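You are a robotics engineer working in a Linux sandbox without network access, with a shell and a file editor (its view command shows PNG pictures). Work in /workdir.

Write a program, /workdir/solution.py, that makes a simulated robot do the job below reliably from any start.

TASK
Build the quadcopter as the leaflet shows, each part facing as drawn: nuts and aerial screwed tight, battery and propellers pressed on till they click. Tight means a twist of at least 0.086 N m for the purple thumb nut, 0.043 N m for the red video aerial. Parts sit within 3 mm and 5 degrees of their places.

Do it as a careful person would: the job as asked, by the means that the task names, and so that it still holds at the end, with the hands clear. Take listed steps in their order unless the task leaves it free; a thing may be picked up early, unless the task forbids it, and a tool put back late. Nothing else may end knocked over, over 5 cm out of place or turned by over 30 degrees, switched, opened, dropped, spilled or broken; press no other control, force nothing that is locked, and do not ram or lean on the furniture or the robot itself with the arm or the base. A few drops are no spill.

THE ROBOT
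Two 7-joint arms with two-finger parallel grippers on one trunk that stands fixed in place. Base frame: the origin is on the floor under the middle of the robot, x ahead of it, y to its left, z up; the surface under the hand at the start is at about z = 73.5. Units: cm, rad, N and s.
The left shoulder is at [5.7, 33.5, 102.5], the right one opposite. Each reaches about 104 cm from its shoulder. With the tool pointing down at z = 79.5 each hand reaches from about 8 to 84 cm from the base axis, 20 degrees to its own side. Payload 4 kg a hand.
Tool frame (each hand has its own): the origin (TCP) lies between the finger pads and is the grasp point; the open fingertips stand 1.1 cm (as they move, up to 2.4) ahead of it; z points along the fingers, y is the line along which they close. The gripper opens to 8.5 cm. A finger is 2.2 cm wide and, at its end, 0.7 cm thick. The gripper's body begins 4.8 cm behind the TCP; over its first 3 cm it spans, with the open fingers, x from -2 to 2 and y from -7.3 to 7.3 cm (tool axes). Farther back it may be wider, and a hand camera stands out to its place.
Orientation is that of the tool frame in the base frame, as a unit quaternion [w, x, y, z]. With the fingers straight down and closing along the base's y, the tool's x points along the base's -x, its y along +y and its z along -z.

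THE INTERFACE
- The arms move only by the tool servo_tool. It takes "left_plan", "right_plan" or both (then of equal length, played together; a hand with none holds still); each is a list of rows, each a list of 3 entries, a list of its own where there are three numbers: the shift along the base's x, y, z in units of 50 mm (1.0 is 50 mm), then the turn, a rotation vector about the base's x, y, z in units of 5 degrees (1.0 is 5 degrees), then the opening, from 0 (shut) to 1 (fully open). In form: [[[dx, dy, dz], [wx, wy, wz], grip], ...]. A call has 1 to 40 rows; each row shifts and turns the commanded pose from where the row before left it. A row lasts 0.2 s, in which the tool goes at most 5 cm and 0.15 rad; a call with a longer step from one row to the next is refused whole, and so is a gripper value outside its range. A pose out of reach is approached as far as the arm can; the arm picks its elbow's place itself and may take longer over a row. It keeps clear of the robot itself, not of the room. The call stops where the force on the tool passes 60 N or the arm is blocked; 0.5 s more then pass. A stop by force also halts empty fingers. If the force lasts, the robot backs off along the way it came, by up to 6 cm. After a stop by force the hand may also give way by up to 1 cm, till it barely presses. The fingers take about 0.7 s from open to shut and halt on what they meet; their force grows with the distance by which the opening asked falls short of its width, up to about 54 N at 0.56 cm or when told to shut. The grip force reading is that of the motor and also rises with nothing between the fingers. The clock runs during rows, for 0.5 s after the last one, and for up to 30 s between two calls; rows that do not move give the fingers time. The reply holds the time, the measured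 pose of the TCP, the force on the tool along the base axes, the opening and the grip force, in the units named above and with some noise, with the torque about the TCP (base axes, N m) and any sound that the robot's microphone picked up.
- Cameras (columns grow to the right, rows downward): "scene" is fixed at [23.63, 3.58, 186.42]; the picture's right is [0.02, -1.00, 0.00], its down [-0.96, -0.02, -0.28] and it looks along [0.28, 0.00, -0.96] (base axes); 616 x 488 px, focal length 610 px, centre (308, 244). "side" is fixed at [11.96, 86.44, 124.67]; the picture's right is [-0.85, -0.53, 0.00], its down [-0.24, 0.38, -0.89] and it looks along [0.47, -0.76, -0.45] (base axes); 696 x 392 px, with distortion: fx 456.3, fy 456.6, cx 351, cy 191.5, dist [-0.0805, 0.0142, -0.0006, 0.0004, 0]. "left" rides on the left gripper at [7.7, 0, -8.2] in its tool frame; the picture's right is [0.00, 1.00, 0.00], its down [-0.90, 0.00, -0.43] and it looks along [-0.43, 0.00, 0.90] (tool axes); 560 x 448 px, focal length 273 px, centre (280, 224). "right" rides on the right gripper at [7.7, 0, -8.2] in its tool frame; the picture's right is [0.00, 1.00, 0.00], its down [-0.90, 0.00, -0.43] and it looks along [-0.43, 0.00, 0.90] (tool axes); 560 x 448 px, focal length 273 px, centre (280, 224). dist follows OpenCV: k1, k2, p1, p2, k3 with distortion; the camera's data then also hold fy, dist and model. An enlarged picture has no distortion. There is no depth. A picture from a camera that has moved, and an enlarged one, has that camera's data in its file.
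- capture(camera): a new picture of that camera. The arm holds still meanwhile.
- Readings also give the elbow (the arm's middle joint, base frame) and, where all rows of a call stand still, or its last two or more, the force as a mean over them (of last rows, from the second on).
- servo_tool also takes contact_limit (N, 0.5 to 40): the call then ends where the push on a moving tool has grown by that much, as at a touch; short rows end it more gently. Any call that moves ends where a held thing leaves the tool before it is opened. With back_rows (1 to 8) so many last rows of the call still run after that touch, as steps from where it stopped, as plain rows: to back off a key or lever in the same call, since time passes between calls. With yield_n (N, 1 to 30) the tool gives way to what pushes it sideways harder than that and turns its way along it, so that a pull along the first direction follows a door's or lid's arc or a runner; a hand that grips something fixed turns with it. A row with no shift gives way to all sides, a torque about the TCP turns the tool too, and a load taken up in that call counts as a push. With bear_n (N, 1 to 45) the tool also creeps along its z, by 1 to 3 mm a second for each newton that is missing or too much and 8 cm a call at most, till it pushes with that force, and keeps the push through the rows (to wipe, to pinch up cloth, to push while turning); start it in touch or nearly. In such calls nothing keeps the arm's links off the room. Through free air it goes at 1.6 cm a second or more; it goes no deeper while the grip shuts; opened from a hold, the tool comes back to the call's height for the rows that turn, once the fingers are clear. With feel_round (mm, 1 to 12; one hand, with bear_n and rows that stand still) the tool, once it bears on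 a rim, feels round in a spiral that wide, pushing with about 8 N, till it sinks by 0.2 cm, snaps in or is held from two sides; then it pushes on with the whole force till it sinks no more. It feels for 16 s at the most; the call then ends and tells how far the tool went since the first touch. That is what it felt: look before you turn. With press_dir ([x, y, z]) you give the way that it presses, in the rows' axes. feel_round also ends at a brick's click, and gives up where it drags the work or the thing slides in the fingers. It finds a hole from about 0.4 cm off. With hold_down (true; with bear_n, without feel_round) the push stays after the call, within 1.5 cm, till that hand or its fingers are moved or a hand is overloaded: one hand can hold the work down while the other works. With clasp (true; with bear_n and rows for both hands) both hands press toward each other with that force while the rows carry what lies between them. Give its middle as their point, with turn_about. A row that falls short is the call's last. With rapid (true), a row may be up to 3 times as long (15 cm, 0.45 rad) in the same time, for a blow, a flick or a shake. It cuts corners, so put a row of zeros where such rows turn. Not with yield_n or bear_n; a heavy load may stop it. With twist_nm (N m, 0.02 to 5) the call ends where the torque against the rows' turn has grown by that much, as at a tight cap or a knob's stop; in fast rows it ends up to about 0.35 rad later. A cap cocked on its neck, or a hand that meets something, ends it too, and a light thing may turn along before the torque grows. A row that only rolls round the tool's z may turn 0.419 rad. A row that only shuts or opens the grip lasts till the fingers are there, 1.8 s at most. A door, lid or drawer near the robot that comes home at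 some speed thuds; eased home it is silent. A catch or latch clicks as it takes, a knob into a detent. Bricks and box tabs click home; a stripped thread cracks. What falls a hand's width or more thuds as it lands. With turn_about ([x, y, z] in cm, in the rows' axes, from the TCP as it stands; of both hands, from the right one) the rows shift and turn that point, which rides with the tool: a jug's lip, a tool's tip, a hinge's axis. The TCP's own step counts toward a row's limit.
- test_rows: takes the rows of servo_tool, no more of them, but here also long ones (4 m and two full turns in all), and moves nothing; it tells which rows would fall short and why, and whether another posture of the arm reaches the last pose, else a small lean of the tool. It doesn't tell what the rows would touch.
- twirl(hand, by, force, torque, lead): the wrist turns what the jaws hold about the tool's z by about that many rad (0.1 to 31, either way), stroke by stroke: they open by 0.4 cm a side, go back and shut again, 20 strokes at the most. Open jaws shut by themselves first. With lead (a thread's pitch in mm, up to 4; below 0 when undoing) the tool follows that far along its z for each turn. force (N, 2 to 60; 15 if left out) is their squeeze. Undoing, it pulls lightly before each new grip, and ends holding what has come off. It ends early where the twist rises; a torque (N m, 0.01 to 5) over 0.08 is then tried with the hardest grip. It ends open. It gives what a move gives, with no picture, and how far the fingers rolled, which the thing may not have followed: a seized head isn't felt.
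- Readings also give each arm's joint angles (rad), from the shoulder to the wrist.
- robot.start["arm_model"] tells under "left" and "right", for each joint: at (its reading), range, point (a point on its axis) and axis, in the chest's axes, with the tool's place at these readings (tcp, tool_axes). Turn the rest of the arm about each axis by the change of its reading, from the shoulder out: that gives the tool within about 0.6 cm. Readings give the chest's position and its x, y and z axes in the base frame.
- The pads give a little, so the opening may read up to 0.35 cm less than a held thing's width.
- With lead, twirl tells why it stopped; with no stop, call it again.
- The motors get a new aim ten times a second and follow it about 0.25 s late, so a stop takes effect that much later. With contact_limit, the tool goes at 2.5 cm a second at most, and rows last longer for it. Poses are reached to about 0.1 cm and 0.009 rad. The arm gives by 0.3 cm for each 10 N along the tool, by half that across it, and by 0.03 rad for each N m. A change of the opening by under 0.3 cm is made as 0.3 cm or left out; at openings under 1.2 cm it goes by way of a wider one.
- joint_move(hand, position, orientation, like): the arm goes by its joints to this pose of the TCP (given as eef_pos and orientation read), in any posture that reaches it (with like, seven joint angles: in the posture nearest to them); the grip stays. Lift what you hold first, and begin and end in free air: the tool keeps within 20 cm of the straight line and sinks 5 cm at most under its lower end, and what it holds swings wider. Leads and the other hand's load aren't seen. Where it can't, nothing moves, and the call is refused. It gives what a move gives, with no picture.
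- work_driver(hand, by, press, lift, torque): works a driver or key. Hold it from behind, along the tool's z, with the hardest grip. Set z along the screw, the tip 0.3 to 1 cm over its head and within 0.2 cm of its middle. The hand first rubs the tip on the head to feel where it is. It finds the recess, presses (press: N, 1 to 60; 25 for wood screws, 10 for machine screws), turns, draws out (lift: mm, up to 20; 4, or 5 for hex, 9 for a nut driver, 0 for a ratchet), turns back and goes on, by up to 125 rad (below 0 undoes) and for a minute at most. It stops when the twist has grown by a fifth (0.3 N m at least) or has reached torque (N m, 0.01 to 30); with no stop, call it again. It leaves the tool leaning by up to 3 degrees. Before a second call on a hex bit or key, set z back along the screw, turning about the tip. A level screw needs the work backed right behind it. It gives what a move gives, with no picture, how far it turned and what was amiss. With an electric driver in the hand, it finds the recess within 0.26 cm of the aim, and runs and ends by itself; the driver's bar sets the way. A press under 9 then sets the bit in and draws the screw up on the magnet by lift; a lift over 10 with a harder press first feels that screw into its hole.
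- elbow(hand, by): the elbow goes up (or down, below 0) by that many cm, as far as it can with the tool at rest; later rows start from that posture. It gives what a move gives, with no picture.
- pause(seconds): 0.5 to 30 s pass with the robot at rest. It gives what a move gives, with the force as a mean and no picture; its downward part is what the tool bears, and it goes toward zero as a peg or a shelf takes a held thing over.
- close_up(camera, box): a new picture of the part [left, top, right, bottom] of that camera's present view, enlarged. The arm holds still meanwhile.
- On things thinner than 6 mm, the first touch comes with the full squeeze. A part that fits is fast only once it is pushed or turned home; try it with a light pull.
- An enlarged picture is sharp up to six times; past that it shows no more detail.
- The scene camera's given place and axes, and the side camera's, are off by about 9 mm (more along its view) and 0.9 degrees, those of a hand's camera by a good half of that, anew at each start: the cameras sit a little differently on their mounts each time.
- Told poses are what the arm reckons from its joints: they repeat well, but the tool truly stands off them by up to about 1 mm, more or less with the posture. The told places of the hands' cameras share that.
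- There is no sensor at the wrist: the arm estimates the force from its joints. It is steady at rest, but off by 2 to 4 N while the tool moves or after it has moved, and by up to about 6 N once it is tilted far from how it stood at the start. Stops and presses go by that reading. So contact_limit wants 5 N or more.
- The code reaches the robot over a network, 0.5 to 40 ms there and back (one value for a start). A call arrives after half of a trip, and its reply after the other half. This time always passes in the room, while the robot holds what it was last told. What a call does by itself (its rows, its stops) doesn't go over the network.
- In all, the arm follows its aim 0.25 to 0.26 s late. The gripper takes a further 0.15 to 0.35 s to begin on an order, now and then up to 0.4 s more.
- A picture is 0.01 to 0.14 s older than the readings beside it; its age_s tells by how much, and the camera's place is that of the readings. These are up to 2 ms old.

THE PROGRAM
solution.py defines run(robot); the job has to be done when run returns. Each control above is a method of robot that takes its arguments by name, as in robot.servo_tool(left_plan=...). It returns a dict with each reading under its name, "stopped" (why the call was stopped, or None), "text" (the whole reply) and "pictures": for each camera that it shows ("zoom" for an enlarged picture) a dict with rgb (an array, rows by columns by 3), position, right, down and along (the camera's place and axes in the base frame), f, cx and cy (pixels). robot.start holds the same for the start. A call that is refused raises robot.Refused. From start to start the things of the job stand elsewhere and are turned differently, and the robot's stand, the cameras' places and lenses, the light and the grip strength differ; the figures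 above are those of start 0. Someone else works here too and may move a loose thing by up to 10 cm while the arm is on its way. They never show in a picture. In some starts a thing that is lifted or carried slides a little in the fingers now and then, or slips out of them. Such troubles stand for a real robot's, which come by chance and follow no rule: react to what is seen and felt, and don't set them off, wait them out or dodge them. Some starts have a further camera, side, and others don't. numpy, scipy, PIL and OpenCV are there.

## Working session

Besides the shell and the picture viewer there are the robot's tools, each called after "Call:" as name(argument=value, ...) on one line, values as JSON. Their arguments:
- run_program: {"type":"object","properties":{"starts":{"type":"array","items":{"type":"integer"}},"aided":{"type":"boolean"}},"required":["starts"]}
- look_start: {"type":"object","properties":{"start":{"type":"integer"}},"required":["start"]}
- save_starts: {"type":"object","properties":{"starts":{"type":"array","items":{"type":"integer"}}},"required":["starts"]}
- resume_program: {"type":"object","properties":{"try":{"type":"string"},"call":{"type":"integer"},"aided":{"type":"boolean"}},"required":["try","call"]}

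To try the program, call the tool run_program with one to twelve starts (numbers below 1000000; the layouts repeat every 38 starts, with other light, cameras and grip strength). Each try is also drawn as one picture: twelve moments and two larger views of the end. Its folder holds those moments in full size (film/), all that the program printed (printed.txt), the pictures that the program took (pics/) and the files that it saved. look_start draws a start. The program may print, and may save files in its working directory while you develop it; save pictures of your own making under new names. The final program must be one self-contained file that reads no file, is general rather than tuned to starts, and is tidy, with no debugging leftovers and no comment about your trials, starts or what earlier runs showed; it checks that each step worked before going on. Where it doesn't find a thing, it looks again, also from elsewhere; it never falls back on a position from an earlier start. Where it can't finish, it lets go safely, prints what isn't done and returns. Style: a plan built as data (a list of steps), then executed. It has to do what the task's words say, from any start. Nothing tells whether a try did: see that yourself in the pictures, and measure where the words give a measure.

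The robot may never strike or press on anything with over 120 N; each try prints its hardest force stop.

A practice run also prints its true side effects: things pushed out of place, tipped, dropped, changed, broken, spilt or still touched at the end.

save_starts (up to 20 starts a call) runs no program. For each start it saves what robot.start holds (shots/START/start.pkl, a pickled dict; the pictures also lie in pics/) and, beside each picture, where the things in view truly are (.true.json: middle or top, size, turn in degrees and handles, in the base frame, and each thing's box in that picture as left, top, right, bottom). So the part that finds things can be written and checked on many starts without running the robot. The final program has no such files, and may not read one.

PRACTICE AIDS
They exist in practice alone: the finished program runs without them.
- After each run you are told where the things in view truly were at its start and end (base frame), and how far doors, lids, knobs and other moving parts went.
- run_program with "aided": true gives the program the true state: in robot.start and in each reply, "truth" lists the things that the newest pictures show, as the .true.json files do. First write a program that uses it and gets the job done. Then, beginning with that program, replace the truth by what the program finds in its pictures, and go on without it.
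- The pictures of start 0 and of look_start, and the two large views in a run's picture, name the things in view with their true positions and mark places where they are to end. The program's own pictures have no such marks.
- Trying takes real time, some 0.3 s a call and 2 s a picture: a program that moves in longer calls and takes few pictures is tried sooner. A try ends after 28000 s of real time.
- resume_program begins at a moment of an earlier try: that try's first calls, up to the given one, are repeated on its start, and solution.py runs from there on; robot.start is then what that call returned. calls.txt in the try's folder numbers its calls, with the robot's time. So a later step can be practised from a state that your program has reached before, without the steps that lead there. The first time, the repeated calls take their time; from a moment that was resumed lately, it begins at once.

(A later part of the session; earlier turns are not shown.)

```bash
cd /workdir; cat src/a_geom.py src/b_solid.py src/c_parts.py
```

```text
from dataclasses import dataclass
from functools import lru_cache
from itertools import product

import cv2
import numpy as np
from scipy import ndimage
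from scipy.optimize import least_squares
from scipy.spatial import cKDTree
from scipy.spatial.transform import Rotation

# ----------------------------------------------------------------------------
# Geometry. Lengths are in cm, angles in degrees, poses are 4 x 4 matrices.
# ----------------------------------------------------------------------------

UP = np.array([0.0, 0.0, 1.0])


def pose(rotation=None, place=(0, 0, 0)):
    result = np.eye(4)
    if rotation is not None:
        result[:3, :3] = rotation
    result[:3, 3] = place
    return result


def shift(x=0.0, y=0.0, z=0.0):
    return pose(None, (x, y, z))


def turn(axis, degrees):
    return pose(Rotation.from_euler(axis, degrees, degrees=True).as_matrix())


def flat(x, y, yaw=0.0, z=0.0):
    return shift(x, y, z) @ turn("z", yaw)


def inverse(T):
    return pose(T[:3, :3].T, -T[:3, :3].T @ T[:3, 3])


def apply(T, points):
    return np.asarray(points, float) @ T[:3, :3].T + T[:3, 3]


def from_step(step):
    """The pose for a shift and a rotation vector (rad), six numbers."""
    return pose(Rotation.from_rotvec(step[3:]).as_matrix(), step[:3])


def to_step(T):
    return np.r_[T[:3, 3], Rotation.from_matrix(T[:3, :3]).as_rotvec()]


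def yaw_of(T):
    return np.degrees(np.arctan2(T[1, 0], T[0, 0]))


def tilt_of(T):
    return np.degrees(np.arccos(np.clip(T[2, 2], -1, 1)))


def wrap(degrees, period=360.0):
    return (degrees + period / 2) % period - period / 2


def unit(v):
    v = np.asarray(v, float)
    return v / np.maximum(np.linalg.norm(v, axis=-1, keepdims=True), 1e-12)


def heading(degrees):
    return np.array([np.cos(np.radians(degrees)), np.sin(np.radians(degrees)), 0.0])


# ----------------------------------------------------------------------------
# Shapes: every thing is a list of painted convex solids.
# ----------------------------------------------------------------------------

PAINTS = {
    "mat": (100, 140, 112), "black": (28, 28, 32), "white": (205, 205, 205),
    "grey": (160, 160, 168), "steel": (130, 135, 132), "red": (185, 55, 50),
    "orange": (215, 120, 55), "yellow": (225, 190, 45), "brass": (160, 130, 50),
    "blue": (45, 90, 175), "purple": (110, 60, 160), "unsure": (0, 0, 0),
}
PAINT_NAMES = list(PAINTS)
PAINT_RGB = np.array(list(PAINTS.values()), float)
MAT, STEEL, UNSURE = (PAINT_NAMES.index(name) for name in ("mat", "steel", "unsure"))


class Solid:
    """A convex solid, given as a stack of anticlockwise rings of corners."""

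    def __init__(self, rings, paint):
        self.rings = np.asarray(rings, float)
        self.paint = paint

    def moved(self, T):
        return Solid(apply(T, self.rings), self.paint)


def prism(outline, z0, z1, paint):
    return Solid([[(x, y, z) for x, y in outline] for z in (z0, z1)], paint)


def oblong(x0, x1, y0, y1, radius=0.0, steps=3):
    """The outline of a rectangle with rounded corners."""
    corners = [(x1 - radius, y1 - radius), (x0 + radius, y1 - radius),
               (x0 + radius, y0 + radius), (x1 - radius, y0 + radius)]
    angles = np.linspace(0, 90, steps + 1) if radius else [0]
    return [np.add(corner, radius * heading(90 * k + a)[:2])
            for k, corner in enumerate(corners) for a in angles]


def block(x0, x1, half_width, z0, z1, paint, radius=0.0, y=0.0):
    return prism(oblong(x0, x1, y - half_width, y + half_width, radius), z0, z1, paint)


def lathe(x, y, profile, paint, sides=20):
    """A solid of revolution; the profile lists (radius, height) from below."""
    rim = np.array([heading(360 * k / sides) for k in range(sides)])
    return Solid([rim * radius + (x, y, z) for radius, z in profile], paint)


def spot(x, y, radius, z, paint="black"):
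    return lathe(x, y, [(radius, z), (radius, z + 0.004)], paint, 16)


def around(solids, angles):
    return [solid.moved(turn("z", angle)) for angle in angles for solid in solids]


class Shape:
    """The solids of one thing, packed for casting rays and listing edges."""

    def __init__(self, solids):
        self.solids = solids
        self.paints = np.array([PAINT_NAMES.index(solid.paint) for solid in solids])
        self.points = np.concatenate([solid.rings.reshape(-1, 3) for solid in solids])
        planes, edges, self.faces, self.corners = [], [], [], []
        point, face = 0, 0
        for number, solid in enumerate(solids):
            rings = solid.rings
            k, n = rings.shape[:2]
            after = np.roll(rings, -1, 1)
            caps = np.cross(rings[[0, -1]], after[[0, -1]]).sum(1) * [[-1], [1]]
            sides = np.cross(after[1:] - rings[:-1], rings[1:] - after[:-1])
            normals = unit(np.concatenate([caps[:1], sides.reshape(-1, 3), caps[1:]]))
            planes.append(np.c_[normals, (rings.reshape(-1, 3) @ normals.T).max(0)])
            corner = point + np.arange(k * n).reshape(k, n)
            side = face + 1 + np.arange((k - 1) * n).reshape(k - 1, n)
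            band = np.vstack([np.full(n, face), side, np.full(n, side.max() + 1)])
            for columns in ((corner, np.roll(corner, -1, 1), band[:-1], band[1:]),
                            (corner[:-1], corner[1:], np.roll(side, 1, 1), side)):
                edges.append(np.stack([*columns, np.full_like(columns[0], number)], -1).reshape(-1, 5))
            self.faces.append(slice(face, face + len(normals)))
            self.corners.append(slice(point, point + k * n))
            point, face = point + k * n, face + len(normals)
        self.planes, self.edges = np.concatenate(planes), np.concatenate(edges)
        self.middles = np.array([self.points[span].mean(0) for span in self.corners])
        self.radii = np.array([np.linalg.norm(self.points[span] - middle, axis=1).max()
                               for span, middle in zip(self.corners, self.middles)])
        self.middle = (self.points.min(0) + self.points.max(0)) / 2
        self.radius = np.linalg.norm(self.points - self.middle, axis=1).max()

    def cast(self, eye, rays):
        """Distance, paint and surface normal where each unit ray first meets the shape."""
        reach = np.full(len(rays), np.inf)
        paint = np.full(len(rays), MAT)
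        normal = np.zeros((len(rays), 3))
        offsets = self.middles - eye
        near = (offsets ** 2).sum(1)[:, None] - (offsets @ rays.T) ** 2 < self.radii[:, None] ** 2
        for number in np.flatnonzero(near.any(1)):
            which = np.flatnonzero(near[number])
            planes = self.planes[self.faces[number]]
            slope = rays[which] @ planes[:, :3].T + 1e-12
            cross = (planes[:, 3] - planes[:, :3] @ eye) / slope
            entries = np.where(slope < 0, cross, -np.inf)
            entry, leave = entries.max(1), np.where(slope > 0, cross, np.inf).min(1)
            hit = (entry < leave) & (entry > 0) & (entry < reach[which])
            reach[which[hit]] = entry[hit]
            paint[which[hit]] = self.paints[number]
            normal[which[hit]] = planes[entries[hit].argmax(1), :3]
        return reach, paint, normal

    def surface(self, spacing):
        """Points spread over the outside."""
        ends = self.points[self.edges[:, :2]]
        counts = np.ceil(np.linalg.norm(ends[:, 1] - ends[:, 0], axis=1) / spacing).astype(int) + 1
        points = [np.linspace(a, b, count) for (a, b), count in zip(ends, counts)]
        across = np.arange(-self.radius, self.radius, spacing)
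        grid = np.stack(np.meshgrid(across, across, [0.0]), -1).reshape(-1, 3)
        for axis, sign in product(range(3), (1, -1)):
            eye = self.middle + 300 * sign * np.roll(UP, axis)
            rays = unit(self.middle + np.roll(grid, axis, 1) - eye)
            reach = self.cast(eye, rays)[0]
            points.append((eye + rays * np.minimum(reach, 1e3)[:, None])[np.isfinite(reach)])
        points = np.concatenate(points)
        return points[np.unique(np.rint(points / (0.6 * spacing)), axis=0, return_index=True)[1]]

    def gap(self, points, within=3.0):
        """How near the points come to the shape (a low estimate); below 0 if one is inside."""
        nearest = within
        for faces, corners in zip(self.faces, self.corners):
            box = self.points[corners]
            close = points[((points > box.min(0) - nearest) & (points < box.max(0) + nearest)).all(1)]
            if len(close):
                nearest = min(nearest, (close @ self.planes[faces, :3].T - self.planes[faces, 3]).max(1).min())
        return nearest


# ----------------------------------------------------------------------------
# The parts. Each has x toward the drone's nose, z up and z = 0 at its foot.
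# ----------------------------------------------------------------------------

CORNERS = (45, 135, 225, 315)
POST, STUD, PIN, MOTOR = 2.157, 4.8, 6.4, 7.7
DECK, ROOF, BELL = 0.8, 3.8, 4.12


def plate(tab_end, z0, z1):
    body = [(8.0, 1.4), (7.3, 2.1), (-7.0, 2.1), (-7.7, 1.4), (-7.7, -1.4), (-7.0, -2.1), (7.3, -2.1), (8.0, -1.4)]
    return [prism(body, z0, z1, "black"), block(-2.6, 2.6, 3.3, z0, z1, "black"),
            *around([block(3, tab_end, 1.1, z0, z1, "black")], CORNERS)]


def peg(x, radius, z0, z1, paint, cone=0.3):
    return lathe(x, 0, [(radius, z0), (radius, z1 - cone), (0.45 * radius, z1)], paint, 12)


def rails(x, half_length, z0, z1, angles):
    """Orange walls whose inner face, at x, is bevelled along the top."""
    rings = [[(a, b, z) for a, b in oblong(x + bevel, x + 0.32, -half_length, half_length)]
             for z, bevel in ((z0, 0), (z1 - 0.17, 0), (z1, 0.17))]
    return around([Solid(rings, "orange")], angles)


def bottom_plate():
    seat = rails(1.03, 1.55, DECK, 1.6, (0, 180)) + rails(1.23, 1.33, DECK, 1.6, (90, 270))
    pegs = [peg(STUD, 0.2, DECK, 5.38, "steel"), peg(PIN, 0.19, DECK, 1.6, "steel"), peg(POST, 0.14, DECK, 3.4, "brass")]
    return plate(7.1, 0.5, DECK) + around(pegs, CORNERS) + [wall.moved(shift(6.4)) for wall in seat]


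def top_plate():
    return [*plate(5.7, 0, 0.28), *around([spot(STUD, 0, 0.24, 0.28, "unsure")], CORNERS),
            *rails(3.64, 1.2, 0.28, 0.97, (0, 180)), *rails(1.79, 1.6, 0.28, 1.28, (90, 270)),
            *[block(-3.2, -2.4, 0.26, 0.28, 0.29, "brass", y=y) for y in (-0.6, 0.6)],
            lathe(0, 0, [(0.56, 0.28), (0.56, 0.48)], "brass", 6).moved(flat(-6.4, 0, 30)),
            peg(-6.4, 0.3, 0.48, 1.19, "brass", 0.2)]


def board(paint):
    return [block(-1.95, 1.95, 1.95, 0.72, 0.89, paint, 0.2),
            *around([spot(POST, 0, 0.18, 0.89), lathe(POST, 0, [(0.41, 0), (0.41, 0.72)], "steel", 12)], CORNERS),
            *[block(-1, 1, 0.25, z0, z1, paint, y=y) for y in (-1.7, 1.7)
              for z0, z1, paint in ((0.89, 1.11, "white"), (0.4, 0.72, "unsure"))]]


def driver_board():
    fins = [block(-1.06, 1.06, 0.095, 0.89, 1.13, "steel", y=0.362 * k) for k in range(-3, 4)]
    capacitor = lathe(0, 0, [(0.49, 1.95), (0.49, 3.6)], "yellow").moved(shift(z=0.66) @ turn("y", -90))
    return [*board("blue"), *fins, capacitor]


def controller():
    arrow = [block(-0.91, 0, 0.31, 1.15, 1.16, "white"), prism([(0, -0.81), (0.96, 0), (0, 0.81)], 1.15, 1.16, "white")]
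    return [*board("purple"), block(-1.08, 1.08, 1.08, 0.89, 1.15, "black"), *arrow]


def drone_camera():
    lens = lathe(0, 0, [(0.685, 1.0), (0.685, 2.1), (0.585, 2.2)], "black")
    return [block(-1, 1, 1.2, 0, 2.45, "white", 0.22), lens.moved(shift(z=1.6) @ turn("y", 90))]


def motor_arm(paint):
    """The origin lies under the stud's hole, and x points toward the motor."""
    windings = around([block(0.61, 1.0, 0.195, BELL, BELL + 0.01, "orange")], range(0, 360, 60))
    motor = [lathe(0, 0, [(1.13, 0), (1.6, 1.61), (1.6, 2.21)], paint),
             lathe(0, 0, [(1.35, 2.21), (1.35, 2.64)], "black"),
             lathe(0, 0, [(1.4, 2.64), (1.4, 3.74), (1.16, BELL)], "steel"),
             spot(0, 0, 1.16, BELL, "white"), peg(0, 0.255, BELL, 4.95, "steel"), *windings]
    return [block(-0.805, 0.805, 0.805, DECK, ROOF, paint, 0.22), spot(0, 0, 0.226, ROOF),
            block(0, 2.41, 0.805, DECK, 2.2, paint, 0.22), spot(PIN - STUD, 0, 0.226, 2.2),
            block(2.2, 6.7, 0.7, 0.99, 2.14, paint), block(2.2, 6.5, 0.267, 2.14, 2.31, "black"),
            *[block(x - 0.4, x + 0.4, 0.71, 1.26, 1.86, "black") for x in (3.3, 4.5, 5.7)],
            lathe(3.2, 0, [(0.5, 0), (0.5, 0.99)], paint, 12), *[solid.moved(shift(MOTOR)) for solid in motor]]


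def thumb_nut():
    return [lathe(0, 0, [(0.77, 0), (0.77, 1.79)], "purple", 24), spot(0, 0, 0.23, 1.79)]


def aerial():
    return [lathe(0, 0, [(0.555, 0), (0.655, 0.1), (0.655, 1.6)], "brass"),
            lathe(0, 0, [(0.615, 1.6), (0.3, 2.17)], "black"), lathe(0, 0, [(0.3, 2.17), (0.3, 5.0)], "black"),
            lathe(0, 0, [(0.43, 5.0), (0.895, 5.3), (0.895, 6.81), (0.59, 7.21)], "red")]


def battery():
    return [block(-2.7, 3.61, 1.755, 0, 2.97, "grey", 0.3), block(-3.61, -2.325, 1.76, 0, 2.975, "red", 0.3),
            block(-1.775, 3.26, 1.305, 2.97, 2.98, "white")]


def propeller(paint, hand):
    """The blades lean one way or the other, as hand is 1 or -1."""
    stations = [(0.6, 0.345, 0.21), (1.7, 0.58, 0.27), (2.9, 0.74, 0.26),
                (4.2, 0.68, 0.195), (5.6, 0.45, 0.1), (6.33, 0.12, 0.02)]
    rings = [[(x, side * half, 0.35 + side * hand * rise + skin) for side, skin in
              ((1, -0.03), (1, 0.03), (-1, 0.03), (-1, -0.03))] for x, half, rise in stations]
    blade = [Solid(rings[k:k + 2], paint) for k in range(5)]
    hub = lathe(0, 0, [(0.71, 0), (0.71, 1.62), (0.53, 1.95), (0.22, 2.2)], paint)
    return [hub, *around(blade, (0, 120, 240))]


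def stand():
    return [block(-2, 2, 2, 0, 0.79, "steel", 0.4), block(-1.95, 1.95, 1.95, 0.79, 0.8, "grey", 0.35),
            peg(0, 0.28, 0.8, 1.5, "steel")]


def leaflet():
    """The origin lies at the middle of its foot, and it leans toward x."""
    return [block(0, 30.7, 21.5, -0.3, 0, "white").moved(shift(z=0.15) @ turn("y", -60))]


def fingertip(width):
    """How far the fingertips stand ahead of the TCP at this opening."""
    return 2.4 - 5.715 * (1 - np.sqrt(1 - (width / 11.43 - 0.103) ** 2))


def gripper(width, margin=0.0):
    """The hand's outer form in the tool frame."""
    tip, half = fingertip(width), width / 2

    def taper(*sections):
        return Solid([[(x, y, z) for x, y in oblong(x0 - margin, x1 + margin, y0 - margin, y1 + margin)]
                      for z, x0, x1, y0, y1 in sections], "unsure")

    finger = [taper((tip - 3.8, -1.1, 1.1, half, half + 0.75), (tip + margin, -1.1, 1.1, half, half + 0.75)),
              taper((tip - 3.8, -0.8, 0.8, half + 0.5, half + 1.6), (tip - 0.5, -0.8, 0.8, half + 0.5, half + 1.4)),
              taper((-7.8, -2, 2, 0.3, 5.8 + 0.35 * half), (tip - 5.4, -2, 2, 0.75 * half, half + 3.3),
                    (tip - 3.8, -1.6, 1.6, half, half + 1.8))]
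    return [*around(finger, (0, 180)), taper((-7.8, -2, 2, -4, 4), (-4.8, -2, 2, -4, 4))]


def wrist():
    """What lies behind the hand, in the tool frame: the wrist and its cameras."""
    return [lathe(0, 0, [(4.8, -36), (4.8, -7.8)], "unsure", 8), block(3, 10.8, 1.8, -12.3, -7.3, "unsure"),
            block(-6.5, 0, 2.5, -12, -6.5, "unsure"), block(0, 8.5, 4.8, -21, -15, "unsure")]
```

```bash
cd /workdir; cat src/d_fit.py src/e_find.py
```

```text
# ----------------------------------------------------------------------------
# Measuring: the edges of a shape are fitted to the edges in a picture.
# ----------------------------------------------------------------------------

# Colour contrast is judged mostly by hue, since glare and shade change brightness.
CONTRAST = np.array([[0.13, 0.13, 0.13], [-0.5, 1.0, -0.5], [0.7, 0.0, -0.7]])


class View:
    """A picture with the pose of its camera (x right, y down, z along)."""

    def __init__(self, picture, correction=np.eye(4)):
        axes = np.column_stack([picture[key] for key in ("right", "down", "along")])
        self.told = pose(Rotation.from_matrix(axes).as_matrix(), picture["position"])
        self.camera = self.told @ correction
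        self.rgb = picture["rgb"]
        self.f = picture["f"]
        self.centre = np.array([picture["cx"], picture["cy"]]) - 0.5
        self.size = np.array(self.rgb.shape[1::-1])
        self.blurred = {}

    @property
    def eye(self):
        return self.camera[:3, 3]

    def project(self, points):
        local = apply(inverse(self.camera), points)
        return self.centre + self.f * local[..., :2] / np.maximum(local[..., 2:], 0.5)

    def rays(self, pixels):
        local = (np.asarray(pixels, float) - self.centre) / self.f
        return unit(np.concatenate([local, np.ones_like(local[..., :1])], -1)) @ self.camera[:3, :3].T

    def on_level(self, pixels, z):
        rays = self.rays(pixels)
        return self.eye + rays * (z - self.eye[2]) / np.minimum(rays[..., 2:], -0.05)

    def inside(self, pixels, margin=0):
        return ((pixels >= margin) & (pixels < self.size - 1 - margin)).all(-1)

    def colours(self, pixels, blur):
        blur = max(0.5, round(2 * blur) / 2)
        if blur not in self.blurred:
            self.blurred[blur] = cv2.GaussianBlur(np.float32(self.rgb @ CONTRAST.T), (0, 0), blur)
        return cv2.remap(self.blurred[blur], np.float32(pixels), None, cv2.INTER_LINEAR,
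                         borderMode=cv2.BORDER_REPLICATE)

    def expect(self, scene, pixels):
        """Distance, paint and colour to be expected at the pixels; a scene lists (shape, pose)."""
        rays = self.rays(pixels)
        reach, paint = np.full(len(rays), np.inf), np.full(len(rays), MAT)
        facing_up = np.ones(len(rays))
        for shape, T in scene:
            r, p, normal = shape.cast(apply(inverse(T), self.eye), rays @ T[:3, :3])
            nearer = r < reach
            reach[nearer], paint[nearer] = r[nearer], p[nearer]
            facing_up[nearer] = normal[nearer] @ T[2, :3]
        shade = 0.6 + 0.4 * np.clip(facing_up, -0.4, 1)
        return reach, paint, (PAINT_RGB[paint] * shade[:, None]) @ CONTRAST.T


class Outline:
    """Points on those edges of a shape that should show in a view."""

    def __init__(self, view, shape, T, others=(), count=700):
        eye = apply(inverse(T), view.eye)
        facing = shape.planes[:, :3] @ eye > shape.planes[:, 3]
        first, second = shape.edges[:, 2], shape.edges[:, 3]
        bend = (shape.planes[first, :3] * shape.planes[second, :3]).sum(1)
        edges = shape.edges[(facing[first] != facing[second]) | (facing[first] & (bend < 0.5))]
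        ends = view.project(apply(T, shape.points[edges[:, :2]]))
        lengths = np.linalg.norm(ends[:, 1] - ends[:, 0], axis=1)
        marks = np.r_[0, np.cumsum(lengths)]
        along = np.arange(0.5, marks[-1], max(2.0, min(8.0, marks[-1] / (3 * count))))
        which = np.searchsorted(marks, along) - 1
        share = ((along - marks[which]) / lengths[which])[:, None]
        corners = edges[which, :2]
        points = shape.points[corners[:, 0]] * (1 - share) + shape.points[corners[:, 1]] * share
        normals = unit(ends[which, 1] - ends[which, 0])[:, ::-1] * [1, -1]
        pixels = view.project(apply(T, points))
        keep = view.inside(pixels, 4)
        corners, share, points, normals, pixels = (a[keep] for a in (corners, share, points, normals, pixels))

        distance = np.linalg.norm(points - eye, axis=1)
        aside = normals * (0.02 * view.f / distance)[:, None]
        reach, paint, colour = (a.reshape(2, len(points), *a.shape[1:]) for a in view.expect(
            [(shape, T), *others], np.concatenate([pixels - aside, pixels + aside])))
        change = colour[1] - colour[0]
        mirrors_mat = (paint == STEEL).any(0) & (paint == MAT).any(0)
        keep = ((reach.min(0) > distance - 0.2) & (paint != UNSURE).all(0) & ~mirrors_mat
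                & (np.linalg.norm(change, axis=1) > 12))
        self.corners, self.share = corners[keep], share[keep]
        self.points, self.normals = points[keep], normals[keep]
        self.change, self.paints = unit(change[keep]), paint[:, keep]

    def __len__(self):
        return len(self.points)


class Matches:
    """For each outline point, the edges of the right colours that lie across it."""

    def __init__(self, view, outline, T, span):
        self.view, self.points, self.normals = view, outline.points, outline.normals
        placed = apply(T, outline.points)
        self.pixels = view.project(placed)
        self.scale = view.f / np.linalg.norm(placed - view.eye, axis=1)
        stride = max(0.5, span * np.median(self.scale) / 14)
        self.offsets = np.arange(-15, 16) * stride
        across = self.pixels[:, None] + self.normals[:, None] * self.offsets[:, None]
        sideways = self.normals[:, None, ::-1] * [1, -1] * max(1.0, stride)
        profile = sum(view.colours(across + k * sideways, 0.6 * stride) for k in (-1, 0, 1)) / 3
        slope = (profile[:, 2:] - profile[:, :-2]) * max(1.0, 1 / stride)
        agreeing = (slope * outline.change[:, None]).sum(2)
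        strength = np.linalg.norm(slope, axis=2)
        self.evidence = np.maximum(agreeing, 0) ** 2 / (strength ** 2 + 8.0 ** 2)
        before, here, after = agreeing[:, :-2], agreeing[:, 1:-1], agreeing[:, 2:]
        peaks = (here > before) & (here >= after) & view.inside(across[:, 2:-2], 1)
        bulge = np.where(peaks, before - 2 * here + after, -1)
        self.places = self.offsets[2:-2] + stride * 0.5 * (before - after) / bulge * peaks
        self.weights = self.evidence[:, 1:-1] * peaks

    def best_slide(self):
        """The shift in the picture (pixels) that lays the outline best on the edges."""
        steps = np.arange(-12, 13)
        slides = np.stack(np.meshgrid(steps, steps), -1).reshape(-1, 2)
        slides = slides[np.linalg.norm(slides, axis=1) <= 12]
        columns = np.rint(slides @ self.normals.T).astype(int) + 14
        votes = self.evidence[np.arange(len(self.normals)), columns].mean(1)
        return slides[votes.argmax()] * (self.offsets[1] - self.offsets[0])

    def misfit(self, T, tolerance, slide=(0, 0)):
        """Gap (cm) from each point to its likeliest edge, and the trust in it."""
        moved = ((self.view.project(apply(T, self.points)) - self.pixels) * self.normals).sum(1)
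        gaps = (self.places - moved[:, None]) / self.scale[:, None]
        expected = (self.normals @ slide / self.scale)[:, None]
        likelihood = self.weights * np.exp(-0.5 * ((gaps - expected) / tolerance) ** 2)
        rows, best = np.arange(len(gaps)), likelihood.argmax(1)
        return gaps[rows, best], likelihood[rows, best]

    def equations(self, T, pivot):
        """How a small shift, and turn about the pivot, moves each point across its edge."""
        placed = apply(T, self.points)
        camera = self.view.camera
        local = apply(inverse(camera), placed)
        lean = (self.normals * local[:, :2]).sum(1) / local[:, 2]
        across = np.c_[self.normals, -lean] * (self.view.f / local[:, 2] / self.scale)[:, None]
        across = across @ camera[:3, :3].T
        return np.c_[across, np.cross(placed - pivot, across)]


class Fit:
    """A measured pose, the share of the outline that lies on edges, and the precision."""

    def __init__(self, T, score=0.0, seen=0, information=None):
        self.pose, self.score, self.seen, self.information = T, score, seen, information


def fit(views, shape, guess, others=(), slack=(1, 1, 0.02, 0.05, 0.05, 10), span=0.5, prior=None):
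    """Fit a shape to the views, starting within span of the truth.

    The slack tells how far the pose may stray from the prior: along the base's
    axes (cm), then about them (degrees).
    """
    prior = guess if prior is None else prior
    stiffness = 1 / np.r_[slack[:3], np.radians(slack[3:])] ** 2
    coarseness = max(np.linalg.norm(apply(guess, shape.middle) - view.eye) / view.f for view in views)
    finest = max(0.02, 0.9 * coarseness)
    T, first = guess, True
    while True:
        tolerance = max(finest, span / 4)
        outlines = [(view, Outline(view, shape, T, others)) for view in views]
        found = [Matches(view, outline, T, 4 * tolerance) for view, outline in outlines if len(outline) > 10]
        if not found:
            return Fit(guess)
        slides = [m.best_slide() if first else np.zeros(2) for m in found]
        for narrowing in (0.7, 0.85, 0.7, 0.6, 0.5):
            pivot = apply(T, shape.middle)
            rows = np.concatenate([m.equations(T, pivot) for m in found])
            gaps, trust = np.concatenate([m.misfit(T, max(0.8 * finest, narrowing * tolerance), slide)
                                          for m, slide in zip(found, slides)], 1)
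            slides = [np.zeros(2)] * len(found)
            weights = trust / (trust + 0.15) / (2.5 * tolerance) ** 2 * min(1.0, 400 / len(gaps))
            strayed = np.r_[pivot - apply(prior, shape.middle), to_step(T @ inverse(prior))[3:]]
            information = rows.T @ (rows * weights[:, None])
            step = np.linalg.solve(information + np.diag(stiffness), rows.T @ (weights * gaps) - stiffness * strayed)
            T = shift(*pivot) @ from_step(step) @ shift(*-pivot) @ T
        if span <= 2 * finest:
            break
        span, first = span / 2, False
    trust = np.concatenate([m.misfit(T, 1.5 * finest)[1] for m in found])
    return Fit(T, float(np.mean(trust > 0.2)), len(trust), information)


# ----------------------------------------------------------------------------
# Finding: pictures are laid onto a map of the table, where patterns are sought.
# ----------------------------------------------------------------------------

TABLE = 73.5
CELL = 0.3
LEVELS = np.arange(0, 5.1, 0.5)
TONES = ["mat", "black", "white", "red", "orange", "yellow", "blue", "purple"]
TONE_OF_PAINT = np.array([TONES.index(name) if name in TONES else
                          {"grey": 2, "steel": 2, "brass": 5, "unsure": -1}[name] for name in PAINT_NAMES])
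TELLING = np.array([0, 1, 1, 3, 3, 3, 3, 3])
# Rows: the tone seen. Columns: the tone it speaks for, then 1. Glare turns dark paints white.
SPEAKS_FOR = np.float32(np.c_[np.eye(8), np.ones(8)])
SPEAKS_FOR[2, [1, 6, 7]] = 0.5, 0.2, 0.2
SPEAKS_FOR_BEYOND = np.float32(np.c_[np.full(8, 0.7), np.diag([0, 0.3, 0.3, 1, 0.3, 0.3, 1, 1])[:, 1:], np.ones(8)])
UNSEEN = np.array([0.6] + [0.2] * 7)
HUE_ENDS = [(13, "red"), (33, "orange"), (75, "yellow"), (190, "mat"), (243, "blue"), (325, "purple"), (361, "red")]


def tones_of(view):
    """Each pixel's tone, with the mat serving as the white balance."""
    rgb = cv2.GaussianBlur(np.float32(view.rgb), (0, 0), 0.8)
    red, green, blue = rgb.transpose(2, 0, 1)
    mat = (green > 1.15 * red) & (green > 1.05 * blue) & (green > 50)
    if mat.mean() > 0.02:
        rgb *= np.float32(PAINT_RGB[MAT] / np.median(rgb[mat], 0))
    hue, saturation, value = cv2.cvtColor(rgb, cv2.COLOR_RGB2HSV).transpose(2, 0, 1)
    ends, names = zip(*HUE_ENDS)
    tones = np.array([TONES.index(name) for name in names], np.uint8)[np.searchsorted(ends, hue)]
    plain = saturation * value < np.where(tones == 0, 0.13 * value + 2, 0.17 * value + 13)
    tones[plain] = np.where(value[plain] < 80, TONES.index("black"), TONES.index("white"))
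    return tones


def pixels_of(view):
    return np.stack(np.meshgrid(*map(np.arange, view.size)), -1)


def filled(shape, corners):
    """A mask of the convex hull of corners given as (column, row)."""
    hull = cv2.convexHull(np.ascontiguousarray(np.rint(np.clip(corners, -2e4, 2e4)), np.int32))
    return cv2.fillConvexPoly(np.zeros(shape, np.uint8), hull, 1) > 0


def inland(table, points):
    """How far points lie inside the table's outline."""
    inward = unit(table.mean(0) - (table + np.roll(table, 1, 0)) / 2)
    return (np.asarray(points)[..., :2] @ inward.T - (table * inward).sum(1)).min(-1)


class Chart:
    """For each level over the table, cell and tone: how far the views speak for that tone.

    What lies beyond the table's edge counts little, and what lies within the
    corners of a screen not at all.
    """
    LOW, HIGH = np.array([15.0, -78.0]), np.array([115.0, 78.0])

    def __init__(self, views, table=None, screen=None):
        self.size = np.ceil((self.HIGH - self.LOW) / CELL).astype(int)
        self.places = self.LOW + CELL * np.stack(np.meshgrid(*map(np.arange, self.size), indexing="ij"), -1)
        votes = np.zeros((len(LEVELS), *self.size, len(TONES) + 1), np.float32)
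        for view in views:
            pixels, tones = pixels_of(view), tones_of(view)
            marks = SPEAKS_FOR[tones]
            if table is not None:
                beyond = inland(table, view.on_level(pixels, TABLE)) < 0.3
                marks[beyond] = SPEAKS_FOR_BEYOND[tones[beyond]]
            downward = -view.rays(pixels)[..., 2]
            trust = np.clip((1 - downward) / 0.09, 0.1, 1) * (downward > 0.4)
            if screen is not None:
                trust[filled(tones.shape, view.project(screen))] = 0
            marks = cv2.GaussianBlur(marks * np.float32(trust[..., None]), (0, 0), 0.3 * CELL * view.f / (view.eye[2] - TABLE))
            lens = np.array([[view.f, 0, view.centre[0]], [0, view.f, view.centre[1]], [0, 0, 1]])
            for k, level in enumerate(LEVELS):
                ground = np.column_stack([(0, CELL, 0), (CELL, 0, 0), np.r_[self.LOW, TABLE + level] - view.eye])
                votes[k] += cv2.warpPerspective(marks, lens @ view.camera[:3, :3].T @ ground, tuple(self.size[::-1]),
                                                flags=cv2.INTER_NEAREST | cv2.WARP_INVERSE_MAP)
        self.seen = votes[..., -1] > 0.05
        self.shares = votes[..., :-1] / np.maximum(votes[..., -1:], 0.05)
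        self.shares[~self.seen] = UNSEEN

    def cells(self, places):
        cells = np.rint((np.asarray(places)[..., :2] - self.LOW) / CELL).astype(int)
        return tuple(np.clip(cells[..., k], 0, self.size[k] - 1) for k in (0, 1))

    def tabletop(self):
        """The corners of the largest stretch of mat."""
        mat = cv2.morphologyEx(np.uint8(self.seen[0] & (self.shares[0, ..., 0] > 0.5)), cv2.MORPH_OPEN, np.ones((5, 5)))
        outline = max(cv2.findContours(mat, cv2.RETR_EXTERNAL, cv2.CHAIN_APPROX_SIMPLE)[0], key=cv2.contourArea)
        return self.LOW + CELL * cv2.boxPoints(cv2.minAreaRect(outline))[:, ::-1]

    def covered(self, points, margin):
        marks = np.ones(self.size, bool)
        marks[self.cells(points)] = False
        return ndimage.distance_transform_edt(marks, CELL) <= margin

    def matches(self, pattern, taken, count):
        """The best places for a pattern outside the taken cells, as (score, pose), the best first."""
        seeds = np.argwhere(~taken & (self.shares[pattern.levels[0], ..., pattern.tones[0]] > 0.35))
        seeds = seeds[::1 + len(seeds) // 4000]
        shares, strides = self.shares.ravel(), np.array(self.shares.strides) // self.shares.itemsize
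        around_it = pattern.tones == 0
        best, best_yaw = np.zeros(len(seeds)), np.zeros(len(seeds))
        for yaw in pattern.yaws:
            offsets = np.rint(apply(turn("z", yaw), pattern.points - pattern.points[0])[:, :2] / CELL).astype(int)
            index = (seeds @ strides[1:3])[:, None] + offsets @ strides[1:3] + pattern.tones
            found = shares.take(index + pattern.levels * strides[0], mode="clip")
            found[:, around_it] = np.maximum(found[:, around_it], shares.take(index[:, around_it], mode="clip"))
            score = np.exp(np.log(found @ pattern.groups + 0.01) @ pattern.weights)
            best_yaw = np.where(score > best, yaw, best_yaw)
            best = np.maximum(best, score)
        lever = (pattern.middle - pattern.points[0])[:2] @ [1, 1j]
        middles = self.places[tuple(seeds.T)] @ [1, 1j] + lever * np.exp(1j * np.radians(best_yaw))
        results = []
        while len(results) < count and best.max(initial=0) > 0.3:
            k = best.argmax()
            T = flat(*self.places[tuple(seeds[k])], best_yaw[k], TABLE) @ shift(*-pattern.points[0, :2])
            results.append((best[k], T @ pattern.rest))
            other_way = abs(wrap(best_yaw - best_yaw[k], pattern.period)) > 65
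            best = best * ((abs(middles - middles[k]) > 3) | other_way)
        return results


class Pattern:
    """How a shape at rest looks from above: points with their tones, and mat around them."""

    def __init__(self, shape, rest, period):
        self.rest, self.period, self.middle = rest, period, apply(rest, shape.points).mean(0)
        corners = apply(rest, shape.points)[:, :2]
        step = 0.1 if shape.radius < 10 else 0.3
        axes = [np.arange(low - 1.2, high + 1.2, step) for low, high in zip(corners.min(0), corners.max(0))]
        grid = np.stack(np.meshgrid(*axes, [0.0], indexing="ij"), -1)[:, :, 0]
        eye = np.array([0, 0, 500.0])
        reach, paint, _ = shape.cast(apply(inverse(rest), eye), unit(grid - eye).reshape(-1, 3) @ rest[:3, :3])
        reach, tones = reach.reshape(grid.shape[:2]), TONE_OF_PAINT[paint].reshape(grid.shape[:2])
        gap, nearest = ndimage.distance_transform_edt(np.isinf(reach), step, return_indices=True)
        heights = (np.linalg.norm(grid - eye, axis=-1) - reach)[tuple(nearest)]
        tones[(heights > LEVELS[-1]) | ((gap > 0) & (abs(gap - 0.6) > 0.15))] = -1

        areas = np.bincount(tones[tones >= 0], minlength=len(TONES)) * step ** 2
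        telling = areas ** 0.3 * TELLING
        shown = [tone for tone in np.argsort(-telling) if areas[tone] > 1.1]
        cells = []
        for tone in shown:
            depth = ndimage.distance_transform_edt(tones == tone, step)
            inner = np.argwhere(depth >= np.clip(0.7 * depth.max(), step, 0.3))
            picks = np.linspace(0, len(inner) - 1, int(np.clip(2 * areas[tone], 12, 45))).astype(int)
            cells += [np.unravel_index(depth.argmax(), depth.shape), *inner[picks]]
        cells = tuple(np.transpose(cells))
        self.points, self.tones = grid[cells], tones[cells]
        self.levels = np.rint(heights[cells] / LEVELS[1]).astype(int)
        member = self.tones[:, None] == shown
        self.groups = np.float32(member / member.sum(0))
        self.weights = areas[shown] ** 0.3 / (areas[shown] ** 0.3).sum()
        extent = max(3, np.linalg.norm(self.points - self.points[0], axis=1).max())
        self.yaws = np.linspace(0, period, int(np.ceil(np.radians(period) * extent / 0.8)), endpoint=False)


def likeness(view, shape, T, others=()):
    """How well the tones in a view agree with a shape in this pose, each tone counting alike."""
    corners = view.project(apply(T, shape.points))
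    low, high = np.clip(corners.min(0), 0, view.size - 1), np.clip(corners.max(0), 0, view.size - 1)
    pixels = np.stack(np.meshgrid(*np.linspace(low, high, 45).T), -1).reshape(-1, 2)
    reach, paint, _ = view.expect([(shape, T)], pixels)
    expected = np.where(reach < view.expect(others, pixels)[0], TONE_OF_PAINT[paint], -1)
    expected[paint == STEEL] = -1
    columns, rows = np.rint(pixels).astype(int).T
    seen = tones_of(view)[rows, columns]
    agreement = SPEAKS_FOR[seen, expected]
    counts = np.bincount(expected[expected >= 0], minlength=len(TONES))
    sums = np.bincount(expected[expected >= 0], agreement[expected >= 0], len(TONES))
    weights = np.sqrt(counts)
    return float((sums / np.maximum(counts, 1)) @ weights / max(weights.sum(), 1))
```

```bash
cd /workdir; cat src/f_hand.py src/g_kinds.py src/h_bench.py
```

```text
# ----------------------------------------------------------------------------
# The hands: reach, motion and pictures.
# ----------------------------------------------------------------------------

DOWN = turn("y", 180)
FULL_OPENING = 8.5
CAMERA_MOUNT = pose([[0, -0.9026, -0.4305], [1, 0, 0], [0, -0.4305, 0.9026]], (7.695, 0, -8.084))
UPPER_ARM, FOREARM, WRIST = 42.1, 31.4, 31.0


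class Trouble(Exception):
    """A step did not go as planned."""


def tool_at(place, yaw, lean=0.0):
    """A tool pointing down; a lean tips it away from its camera's side, which goes down."""
    return shift(*place) @ turn("z", yaw) @ turn("y", -lean) @ DOWN


def lean_and_yaw(T):
    """Split a tool's orientation into a lean (rotation vector) and a yaw."""
    axis = np.cross(-UP, T[:3, 2])
    lean = unit(axis) * np.arctan2(np.linalg.norm(axis), -T[2, 2])
    return lean, yaw_of(from_step(np.r_[0, 0, 0, -lean]) @ T @ DOWN)


class Hand:
    def __init__(self, robot, name, readings):
        self.robot, self.name, self.readings = robot, name, readings
        self.side = 1 if name == "left" else -1
        self.shoulder = np.add(robot.start["chest position"], robot.start["arm_model"][name]["point"][1])
        self.opening = min(FULL_OPENING, self.width)
        self.correction = np.eye(4)
        self.bias = np.zeros(3)
        self.out_of_reach = []
        self.parked = False
        self.load, self.load_pose, self.grip = None, None, None

    def reading(self, key):
        return self.readings[f"{self.name}_{key}"]

    @property
    def width(self):
        return self.reading("grip_width")

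    @property
    def tool(self):
        rotation = Rotation.from_quat(np.roll(self.reading("orientation"), -1)).as_matrix()
        return pose(rotation, self.reading("eef_pos") + self.bias)

    @property
    def mount(self):
        return CAMERA_MOUNT @ self.correction

    def send(self, control, **arguments):
        reply = getattr(self.robot, control)(**arguments)
        self.readings.update(reply)
        return reply

    # Reach

    def bearing(self, T):
        return np.degrees(np.arctan2(*(apply(T, (0, 0, -WRIST)) - self.shoulder)[1::-1]))

    def posture(self, T):
        """The arm's stretch, the wrist's bend and its roll for tool poses, with the elbow up."""
        to_wrist = T[..., :3, 3] - WRIST * T[..., :3, 2] - self.shoulder
        stretch = np.linalg.norm(to_wrist, axis=-1, keepdims=True)
        ahead = to_wrist / stretch
        along = np.minimum(UPPER_ARM, (stretch ** 2 + UPPER_ARM ** 2 - FOREARM ** 2) / (2 * stretch))
        elbow = ahead * along + unit(UP - ahead * ahead[..., 2:]) * np.sqrt(UPPER_ARM ** 2 - along ** 2)
        x, y, z = np.einsum("...ji,...j->i...", T[..., :3, :3], unit(to_wrist - elbow))
        return stretch[..., 0], np.degrees(np.arccos(z)), np.degrees(np.arctan2(y, x))

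    def strain(self, T):
        """How awkward tool poses are for the arm: 0 when easy, above 1 when out of reach."""
        stretch, bend, roll = self.posture(T)
        limits = [(stretch - 63) / 9, (35 - stretch) / 8, (bend - 98) / 14, (25 - bend) / 15, (abs(roll) - 130) / 28]
        for failed in self.out_of_reach:
            limits.append(2.0 * (np.abs(T - failed)[..., :3, :] * [10, 10, 10, 1] < 3).all((-1, -2)))
        return np.maximum(0, np.max(limits, 0))

    # Motion

    def route(self, start, goal, fineness=1.0):
        """Poses from start to goal, turning the way that keeps the wrist within its range."""
        (lean0, yaw0), (lean1, yaw1) = lean_and_yaw(start), lean_and_yaw(goal)
        roll0 = self.posture(start)[2]
        if np.allclose(start, self.tool, atol=1e-6):
            measured = -self.side * np.degrees(self.reading("joint angles")[6])
            roll0 = measured + wrap(roll0 - measured)
        expected = self.posture(goal)[2] - roll0 + wrap(self.bearing(goal) - self.bearing(start))
        spin = expected + wrap(yaw1 - yaw0 - expected)
        if abs(wrap(spin)) < 10:
            spin = wrap(spin)
        way = goal[:3, 3] - start[:3, 3]
        angle = abs(spin) + np.degrees(np.linalg.norm(lean1 - lean0))
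        count = max(1, int(np.ceil(max(np.linalg.norm(way) / 3.5, angle / 7.5) / fineness)))
        return [from_step(np.r_[start[:3, 3] + s * way, lean0 + s * (lean1 - lean0)])
                @ turn("z", yaw0 + s * spin) @ DOWN for s in np.arange(1, count + 1) / count]

    def row(self, step=(0, 0, 0), rotation=(0, 0, 0)):
        return [[float(d) / 5 for d in step], [float(np.degrees(w)) / 5 for w in rotation],
                float(np.clip(self.opening / FULL_OPENING, 0, 1))]

    def play(self, rows, **options):
        for first in range(0, len(rows), 40):
            reply = self.send("servo_tool", **{f"{self.name}_plan": rows[first:first + 40]}, **options)
            if reply["stopped"]:
                break
        return reply

    def go(self, *goals, **options):
        """Move through the goals; whether it got there undisturbed."""
        poses = [self.tool]
        for goal in goals:
            poses += self.route(poses[-1], goal)
        rows = [self.row(b[:3, 3] - a[:3, 3], to_step(b @ inverse(a))[3:]) for a, b in zip(poses, poses[1:])]
        return not self.play(rows, **options)["stopped"]

    def slide(self, way, stride=2.0, **options):
        """Move straight by a vector, in rows of that length."""
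        count = max(1, int(np.ceil(np.linalg.norm(way) / stride)))
        return self.play([self.row(np.asarray(way) / count)] * count, **options)

    def miss(self, goal):
        """By how much the tool is off a pose, turns counted at a lever of 5 cm."""
        step = to_step(inverse(goal) @ self.tool)
        return max(np.linalg.norm(step[:3]), 5 * np.linalg.norm(step[3:]))

    def set_opening(self, width):
        self.opening = width
        self.play([self.row()])

    # Pictures

    def aimed_at(self, point, yaw, lean, distance):
        """The tool pose from which the camera looks straight at a point."""
        T = tool_at(point, yaw, lean)
        return T @ shift(*-apply(self.mount, (0, 0, distance)))

    def shoot(self, middle, share):
        """An enlarged picture; its middle and its size are given as shares of the whole."""
        size = np.array(self.robot.start["pictures"][self.name]["rgb"].shape[1::-1])
        half = np.clip(share, 1 / 6, 0.99) / 2
        middle = np.clip(middle, half, 1 - half)
        box = np.clip(np.round([(middle - half) * size, (middle + half) * size], 1), 0, size)
        picture = self.robot.close_up(camera=self.name, box=box.ravel().tolist())["pictures"]["zoom"]
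        view = View(picture, self.correction)
        view.tool = view.told @ inverse(CAMERA_MOUNT)
        self.bias = view.tool[:3, 3] - self.reading("eef_pos")
        return view

    def shoot_at(self, points, margin=0.8):
        """An enlarged picture that just takes in the points."""
        lens = self.robot.start["pictures"][self.name]
        size = np.array(lens["rgb"].shape[1::-1], float)
        local = apply(inverse(self.tool @ self.mount), points)
        depth = np.maximum(local[:, 2:], 2.0)
        pixels, pad = (lens["cx"], lens["cy"]) + lens["f"] * local[:, :2] / depth, lens["f"] * margin / depth
        low, high = np.clip((pixels - pad).min(0) / size, 0, 1), np.clip((pixels + pad).max(0) / size, 0, 1)
        return self.shoot((low + high) / 2, (high - low).max())

    def calibrate(self, sightings, shape):
        """Correct the camera's mount so that the sightings (view, pose) of one thing on the table agree."""
        corners = shape.points[::max(1, len(shape.points) // 40)]
        seen = [(view.told, apply(inverse(view.camera) @ T, corners)) for view, T in sightings]

        def errors(values):
            truth = sightings[0][1].copy()
            truth = flat(*truth[:2, 3] + values[6:8], yaw_of(truth) + values[8], TABLE)
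            gaps = []
            for told, local in seen:
                expected = apply(inverse(told @ from_step(values[:6])) @ truth, corners)
                gaps.append((expected[:, :2] / expected[:, 2:] - local[:, :2] / local[:, 2:]) * 20)
            return np.r_[np.ravel(gaps), 0.1 * values[:3], 5 * values[3:6]]

        solution = least_squares(errors, np.zeros(9), loss="soft_l1", f_scale=0.05)
        self.correction = from_step(solution.x[:6])
        return np.sqrt(np.mean(solution.fun ** 2))


# ----------------------------------------------------------------------------
# The kinds of thing on the table, and the plan.
# ----------------------------------------------------------------------------

UPRIGHT = np.eye(4)
ACROSS, ALONG, ENDWISE = ([axis, -axis] for axis in np.eye(3)[[1, 0, 2]])
ROUND = [heading(angle) for angle in range(0, 360, 15)]


@dataclass
class Grip:
    """A place for the jaws: its middle, its width, the lines to close along and how far below it the tips go."""
    point: tuple
    width: float
    lines: list
    depth: float
    drawback: float = 0.0


class Kind:
    """A kind of thing.

    The period is the turn about z after which it looks the same, 0 if it is round. The rests
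    are the ways it may lie on the table, and the lookout is the side to have the camera on.
    """

    def __init__(self, name, solids, grips=(), period=360, rests=(UPRIGHT,), lookout=None):
        self.name, self.shape, self.grips, self.period = name, Shape(solids), grips, period
        self.rests, self.lookout = rests, lookout
        low, high = self.shape.points.min(0), self.shape.points.max(0)
        self.bounds = Shape([prism(oblong(low[0], high[0], low[1], high[1]), low[2], high[2], "unsure")])
        self.patterns = [Pattern(self.shape, rest, period or 1 if tilt_of(rest) < 5 else 360) for rest in rests]
        self.cloud = self.shape.surface(0.35 if self.shape.radius < 10 else 1.2)
        self.spins = range(0, 360, period or 15)


ARM_GRIPS = [Grip((2.0, 0, 1.7), 1.61, ACROSS, 0.65), Grip((4.6, 0, 1.6), 1.42, ACROSS, 0.65, 0.3),
             Grip((MOTOR, 0, 3.2), 2.8, ROUND, 0.6, 0.6)]
PROPELLER_GRIPS = [Grip((0, 0, 1.3), 1.42, ROUND, 0.5)]

LEAFLET = Kind("leaflet", leaflet())
BOTTOM = Kind("bottom plate", bottom_plate(), [Grip((0, 0, 0.65), 6.6, ACROSS, 0.4)])
TOP = Kind("top plate", top_plate(), [Grip((0, 0, 0.9), 4.22, ACROSS, 0.42), Grip((0, 0, 0.75), 7.92, ALONG, 0.3, 1.0)])
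YELLOW_PROPELLER = Kind("yellow propeller", propeller("yellow", 1), PROPELLER_GRIPS, 120)
BLUE_PROPELLER = Kind("blue propeller", propeller("blue", -1), PROPELLER_GRIPS, 120)
BATTERY = Kind("battery", battery(), [Grip((0, 0, 2.1), 3.51, ACROSS, 0.75), Grip((0, 0, 2.1), 7.22, ALONG, 0.8, 0.6)])
RED_ARM = Kind("red arm", motor_arm("red"), ARM_GRIPS, lookout=(-1, 0, 0))
WHITE_ARM = Kind("white arm", motor_arm("white"), ARM_GRIPS, lookout=(-1, 0, 0))
DRIVER = Kind("driver board", driver_board(), [Grip((0, 0, 0.8), 3.9, ACROSS, 0.5)])
CONTROLLER = Kind("flight controller", controller(),
                  [Grip((0, 0, 0.8), 3.9, ACROSS, 0.5), Grip((0, 0, 0.8), 3.9, ALONG, 0.5, 0.3)])
AERIAL = Kind("aerial", aerial(), [Grip((0, 0, 6.05), 1.79, ROUND, 0.8), Grip((0, 0, 3.6), 7.21, ENDWISE, 0.6, 0.8)],
              0, [shift(z=0.65) @ turn("y", 87.4)])
STAND = Kind("stand", stand(), period=90)
CAMERA = Kind("camera", drone_camera(), [Grip((0, 0, 1.7), 2.4, ACROSS, 0.65)])
NUT = Kind("thumb nut", thumb_nut(), [Grip((0, 0, 1.35), 1.54, ROUND, 0.5)], 0)

# What to look for and how many, the things that are hardest to mistake first.
INVENTORY = [(LEAFLET, 1), (BOTTOM, 1), (TOP, 1), (YELLOW_PROPELLER, 2), (BLUE_PROPELLER, 2), (BATTERY, 1),
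             (RED_ARM, 2), (WHITE_ARM, 2), (DRIVER, 1), (CONTROLLER, 1), (AERIAL, 1), (STAND, 1), (CAMERA, 1), (NUT, 4)]
EARLY = (DRIVER, CONTROLLER, CAMERA)


@dataclass
class Step:
    """A part goes onto its seat, a pose on the host; from lead cm above it, it is still free."""
    name: str
    kind: Kind
    host: str
    seat: np.ndarray
    lead: float
    fastening: str = "set"
    torque: float = 0.0


BASE = "bottom plate"
QUARTERS = {"front left": 45, "front right": -45, "rear left": 135, "rear right": -135}
PLAN = [
    Step("driver board", DRIVER, BASE, shift(z=0.91), 2.5),
    Step("flight controller", CONTROLLER, BASE, shift(z=1.86), 1.55),
    Step("camera", CAMERA, BASE, shift(6.4, 0, 0.89), 0.75),
    *[Step(f"{quarter} arm", RED_ARM if "front" in quarter else WHITE_ARM, BASE, turn("z", angle) @ shift(STUD), 4.6)
      for quarter, angle in QUARTERS.items()],
    Step("top plate", TOP, BASE, shift(z=ROOF), 1.6),
    *[Step(f"{quarter} nut", NUT, BASE, turn("z", angle) @ shift(STUD, 0, ROOF + 0.28), 1.3, "screw", 0.086)
      for quarter, angle in QUARTERS.items()],
    Step("aerial", AERIAL, "top plate", shift(-6.4, 0, 0.48), 0.75, "screw", 0.043),
    Step("battery", BATTERY, "top plate", shift(z=0.28), 1.0, "click"),
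    *[Step(f"{quarter} propeller", BLUE_PROPELLER if quarter in ("front left", "rear right") else YELLOW_PROPELLER,
           f"{quarter} arm", shift(MOTOR, 0, BELL), 0.85, "click") for quarter in QUARTERS],
]


def place_in_drone(step):
    """A step's seat in the frame of the bottom plate."""
    host = [other for other in PLAN if other.name == step.host]
    return place_in_drone(host[0]) @ step.seat if host else step.seat


# ----------------------------------------------------------------------------
# The bench: where everything is, and where there is room.
# ----------------------------------------------------------------------------

ON_TABLE = (1.5, 1.5, 0.01, 0.03, 0.03, 20)


@lru_cache(None)
def whole_hand(tenths):
    return Shape(gripper(tenths / 10) + wrist())


def form_of_hand(width):
    return whole_hand(round(10 * width))


@lru_cache(None)
def fingers(tenths):
    """The gripper as it hides things from its own camera."""
    return Shape(gripper(tenths / 10, 0.06))


class Part:
    """A thing with its pose, None while that is not known; a mounted part rides on the base."""

    def __init__(self, kind):
        self.kind, self.shape = kind, kind.shape
        self.base, self.placed = None, None

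    @property
    def pose(self):
        return self.placed if self.base is None else self.base.pose @ self.placed

    @pose.setter
    def pose(self, T):
        self.placed = T if self.base is None else inverse(self.base.pose) @ T

    def attach(self, base):
        T, self.base = self.pose, base
        self.pose = T

    @property
    def middle(self):
        return apply(self.pose, self.shape.middle)

    @property
    def cloud(self):
        return apply(self.pose, self.kind.cloud)


class Bench:
    def __init__(self):
        self.parts = [Part(kind) for kind, count in INVENTORY for _ in range(count)]
        self.leaflet, self.base = self.parts[:2]
        self.built = {BASE: self.base}
        self.table = None

    def known(self, but=()):
        return [part for part in self.parts if part.pose is not None and part not in but]

    def loose(self):
        return [part for part in self.known(self.built.values()) if part.kind.grips]

    def near(self, place, distance, but=()):
        return [part for part in self.known(but) if np.linalg.norm(part.middle - place) < distance + part.shape.radius]

    def scene(self, place, distance, but=()):
        return [(part.shape, part.pose) for part in self.near(place, distance, but)]

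    def drone(self):
        """The shape of all that is built so far."""
        return Shape([solid.moved(inverse(self.base.pose) @ part.pose)
                      for part in self.built.values() for solid in part.shape.solids])

    def room(self, form, T, but=(), within=3.0):
        """The least gap between a shape and the things around it; the leaflet is given a wide berth."""
        gap = within
        for part in self.near(apply(T, form.middle), form.radius + within, but):
            berth = 1.0 if part.kind is LEAFLET else 0.0
            gap = min(gap, form.gap(apply(inverse(T) @ part.pose, part.kind.cloud), gap + berth) - berth)
        return gap

    def identify(self, views, wanted):
        """Find the wanted parts in the views, among the things that are not yet accounted for."""
        for part in wanted:
            part.pose = None
        screen = None if self.leaflet.pose is None else apply(self.leaflet.pose, LEAFLET.shape.points)
        chart = Chart(views, self.table, screen)
        taken = chart.covered(np.concatenate([np.zeros((1, 3))] + [part.cloud for part in self.known([self.leaflet])]), 0.35)
        for kind in dict.fromkeys(part.kind for part in wanted):
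            missing = [part for part in wanted if part.kind is kind]
            proposals = [match for pattern in kind.patterns for match in chart.matches(pattern, taken, len(missing) + 3)]
            trials = [self.trial(views, kind, guess, score) for score, guess in proposals]
            for score, T in sorted(trials, key=lambda trial: -trial[0]):
                if missing and score > 0.25 and taken[chart.cells(apply(T, kind.cloud))].mean() < 0.55:
                    missing.pop().pose = T
                    taken |= chart.covered(apply(T, kind.cloud), 0.35)

    def trial(self, views, kind, guess, score):
        """Fit a proposal to the views that show it best; its merit and its pose."""
        def merit(view):
            shown = view.inside(view.project(apply(guess, kind.shape.points))).mean()
            return shown - 0.5 * abs(unit(view.eye - guess[:3, 3])[2] - 0.87)
        outcomes = []
        for view in sorted(views, key=merit)[-3:]:
            if merit(view) > max(map(merit, views)) - 0.3:
                found = fit([view], kind.shape, guess, slack=ON_TABLE, span=1.0)
                outcomes.append((np.sqrt(score) * found.score * likeness(view, kind.shape, found.pose), found.pose))
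        return max(outcomes, key=lambda outcome: outcome[0])
```

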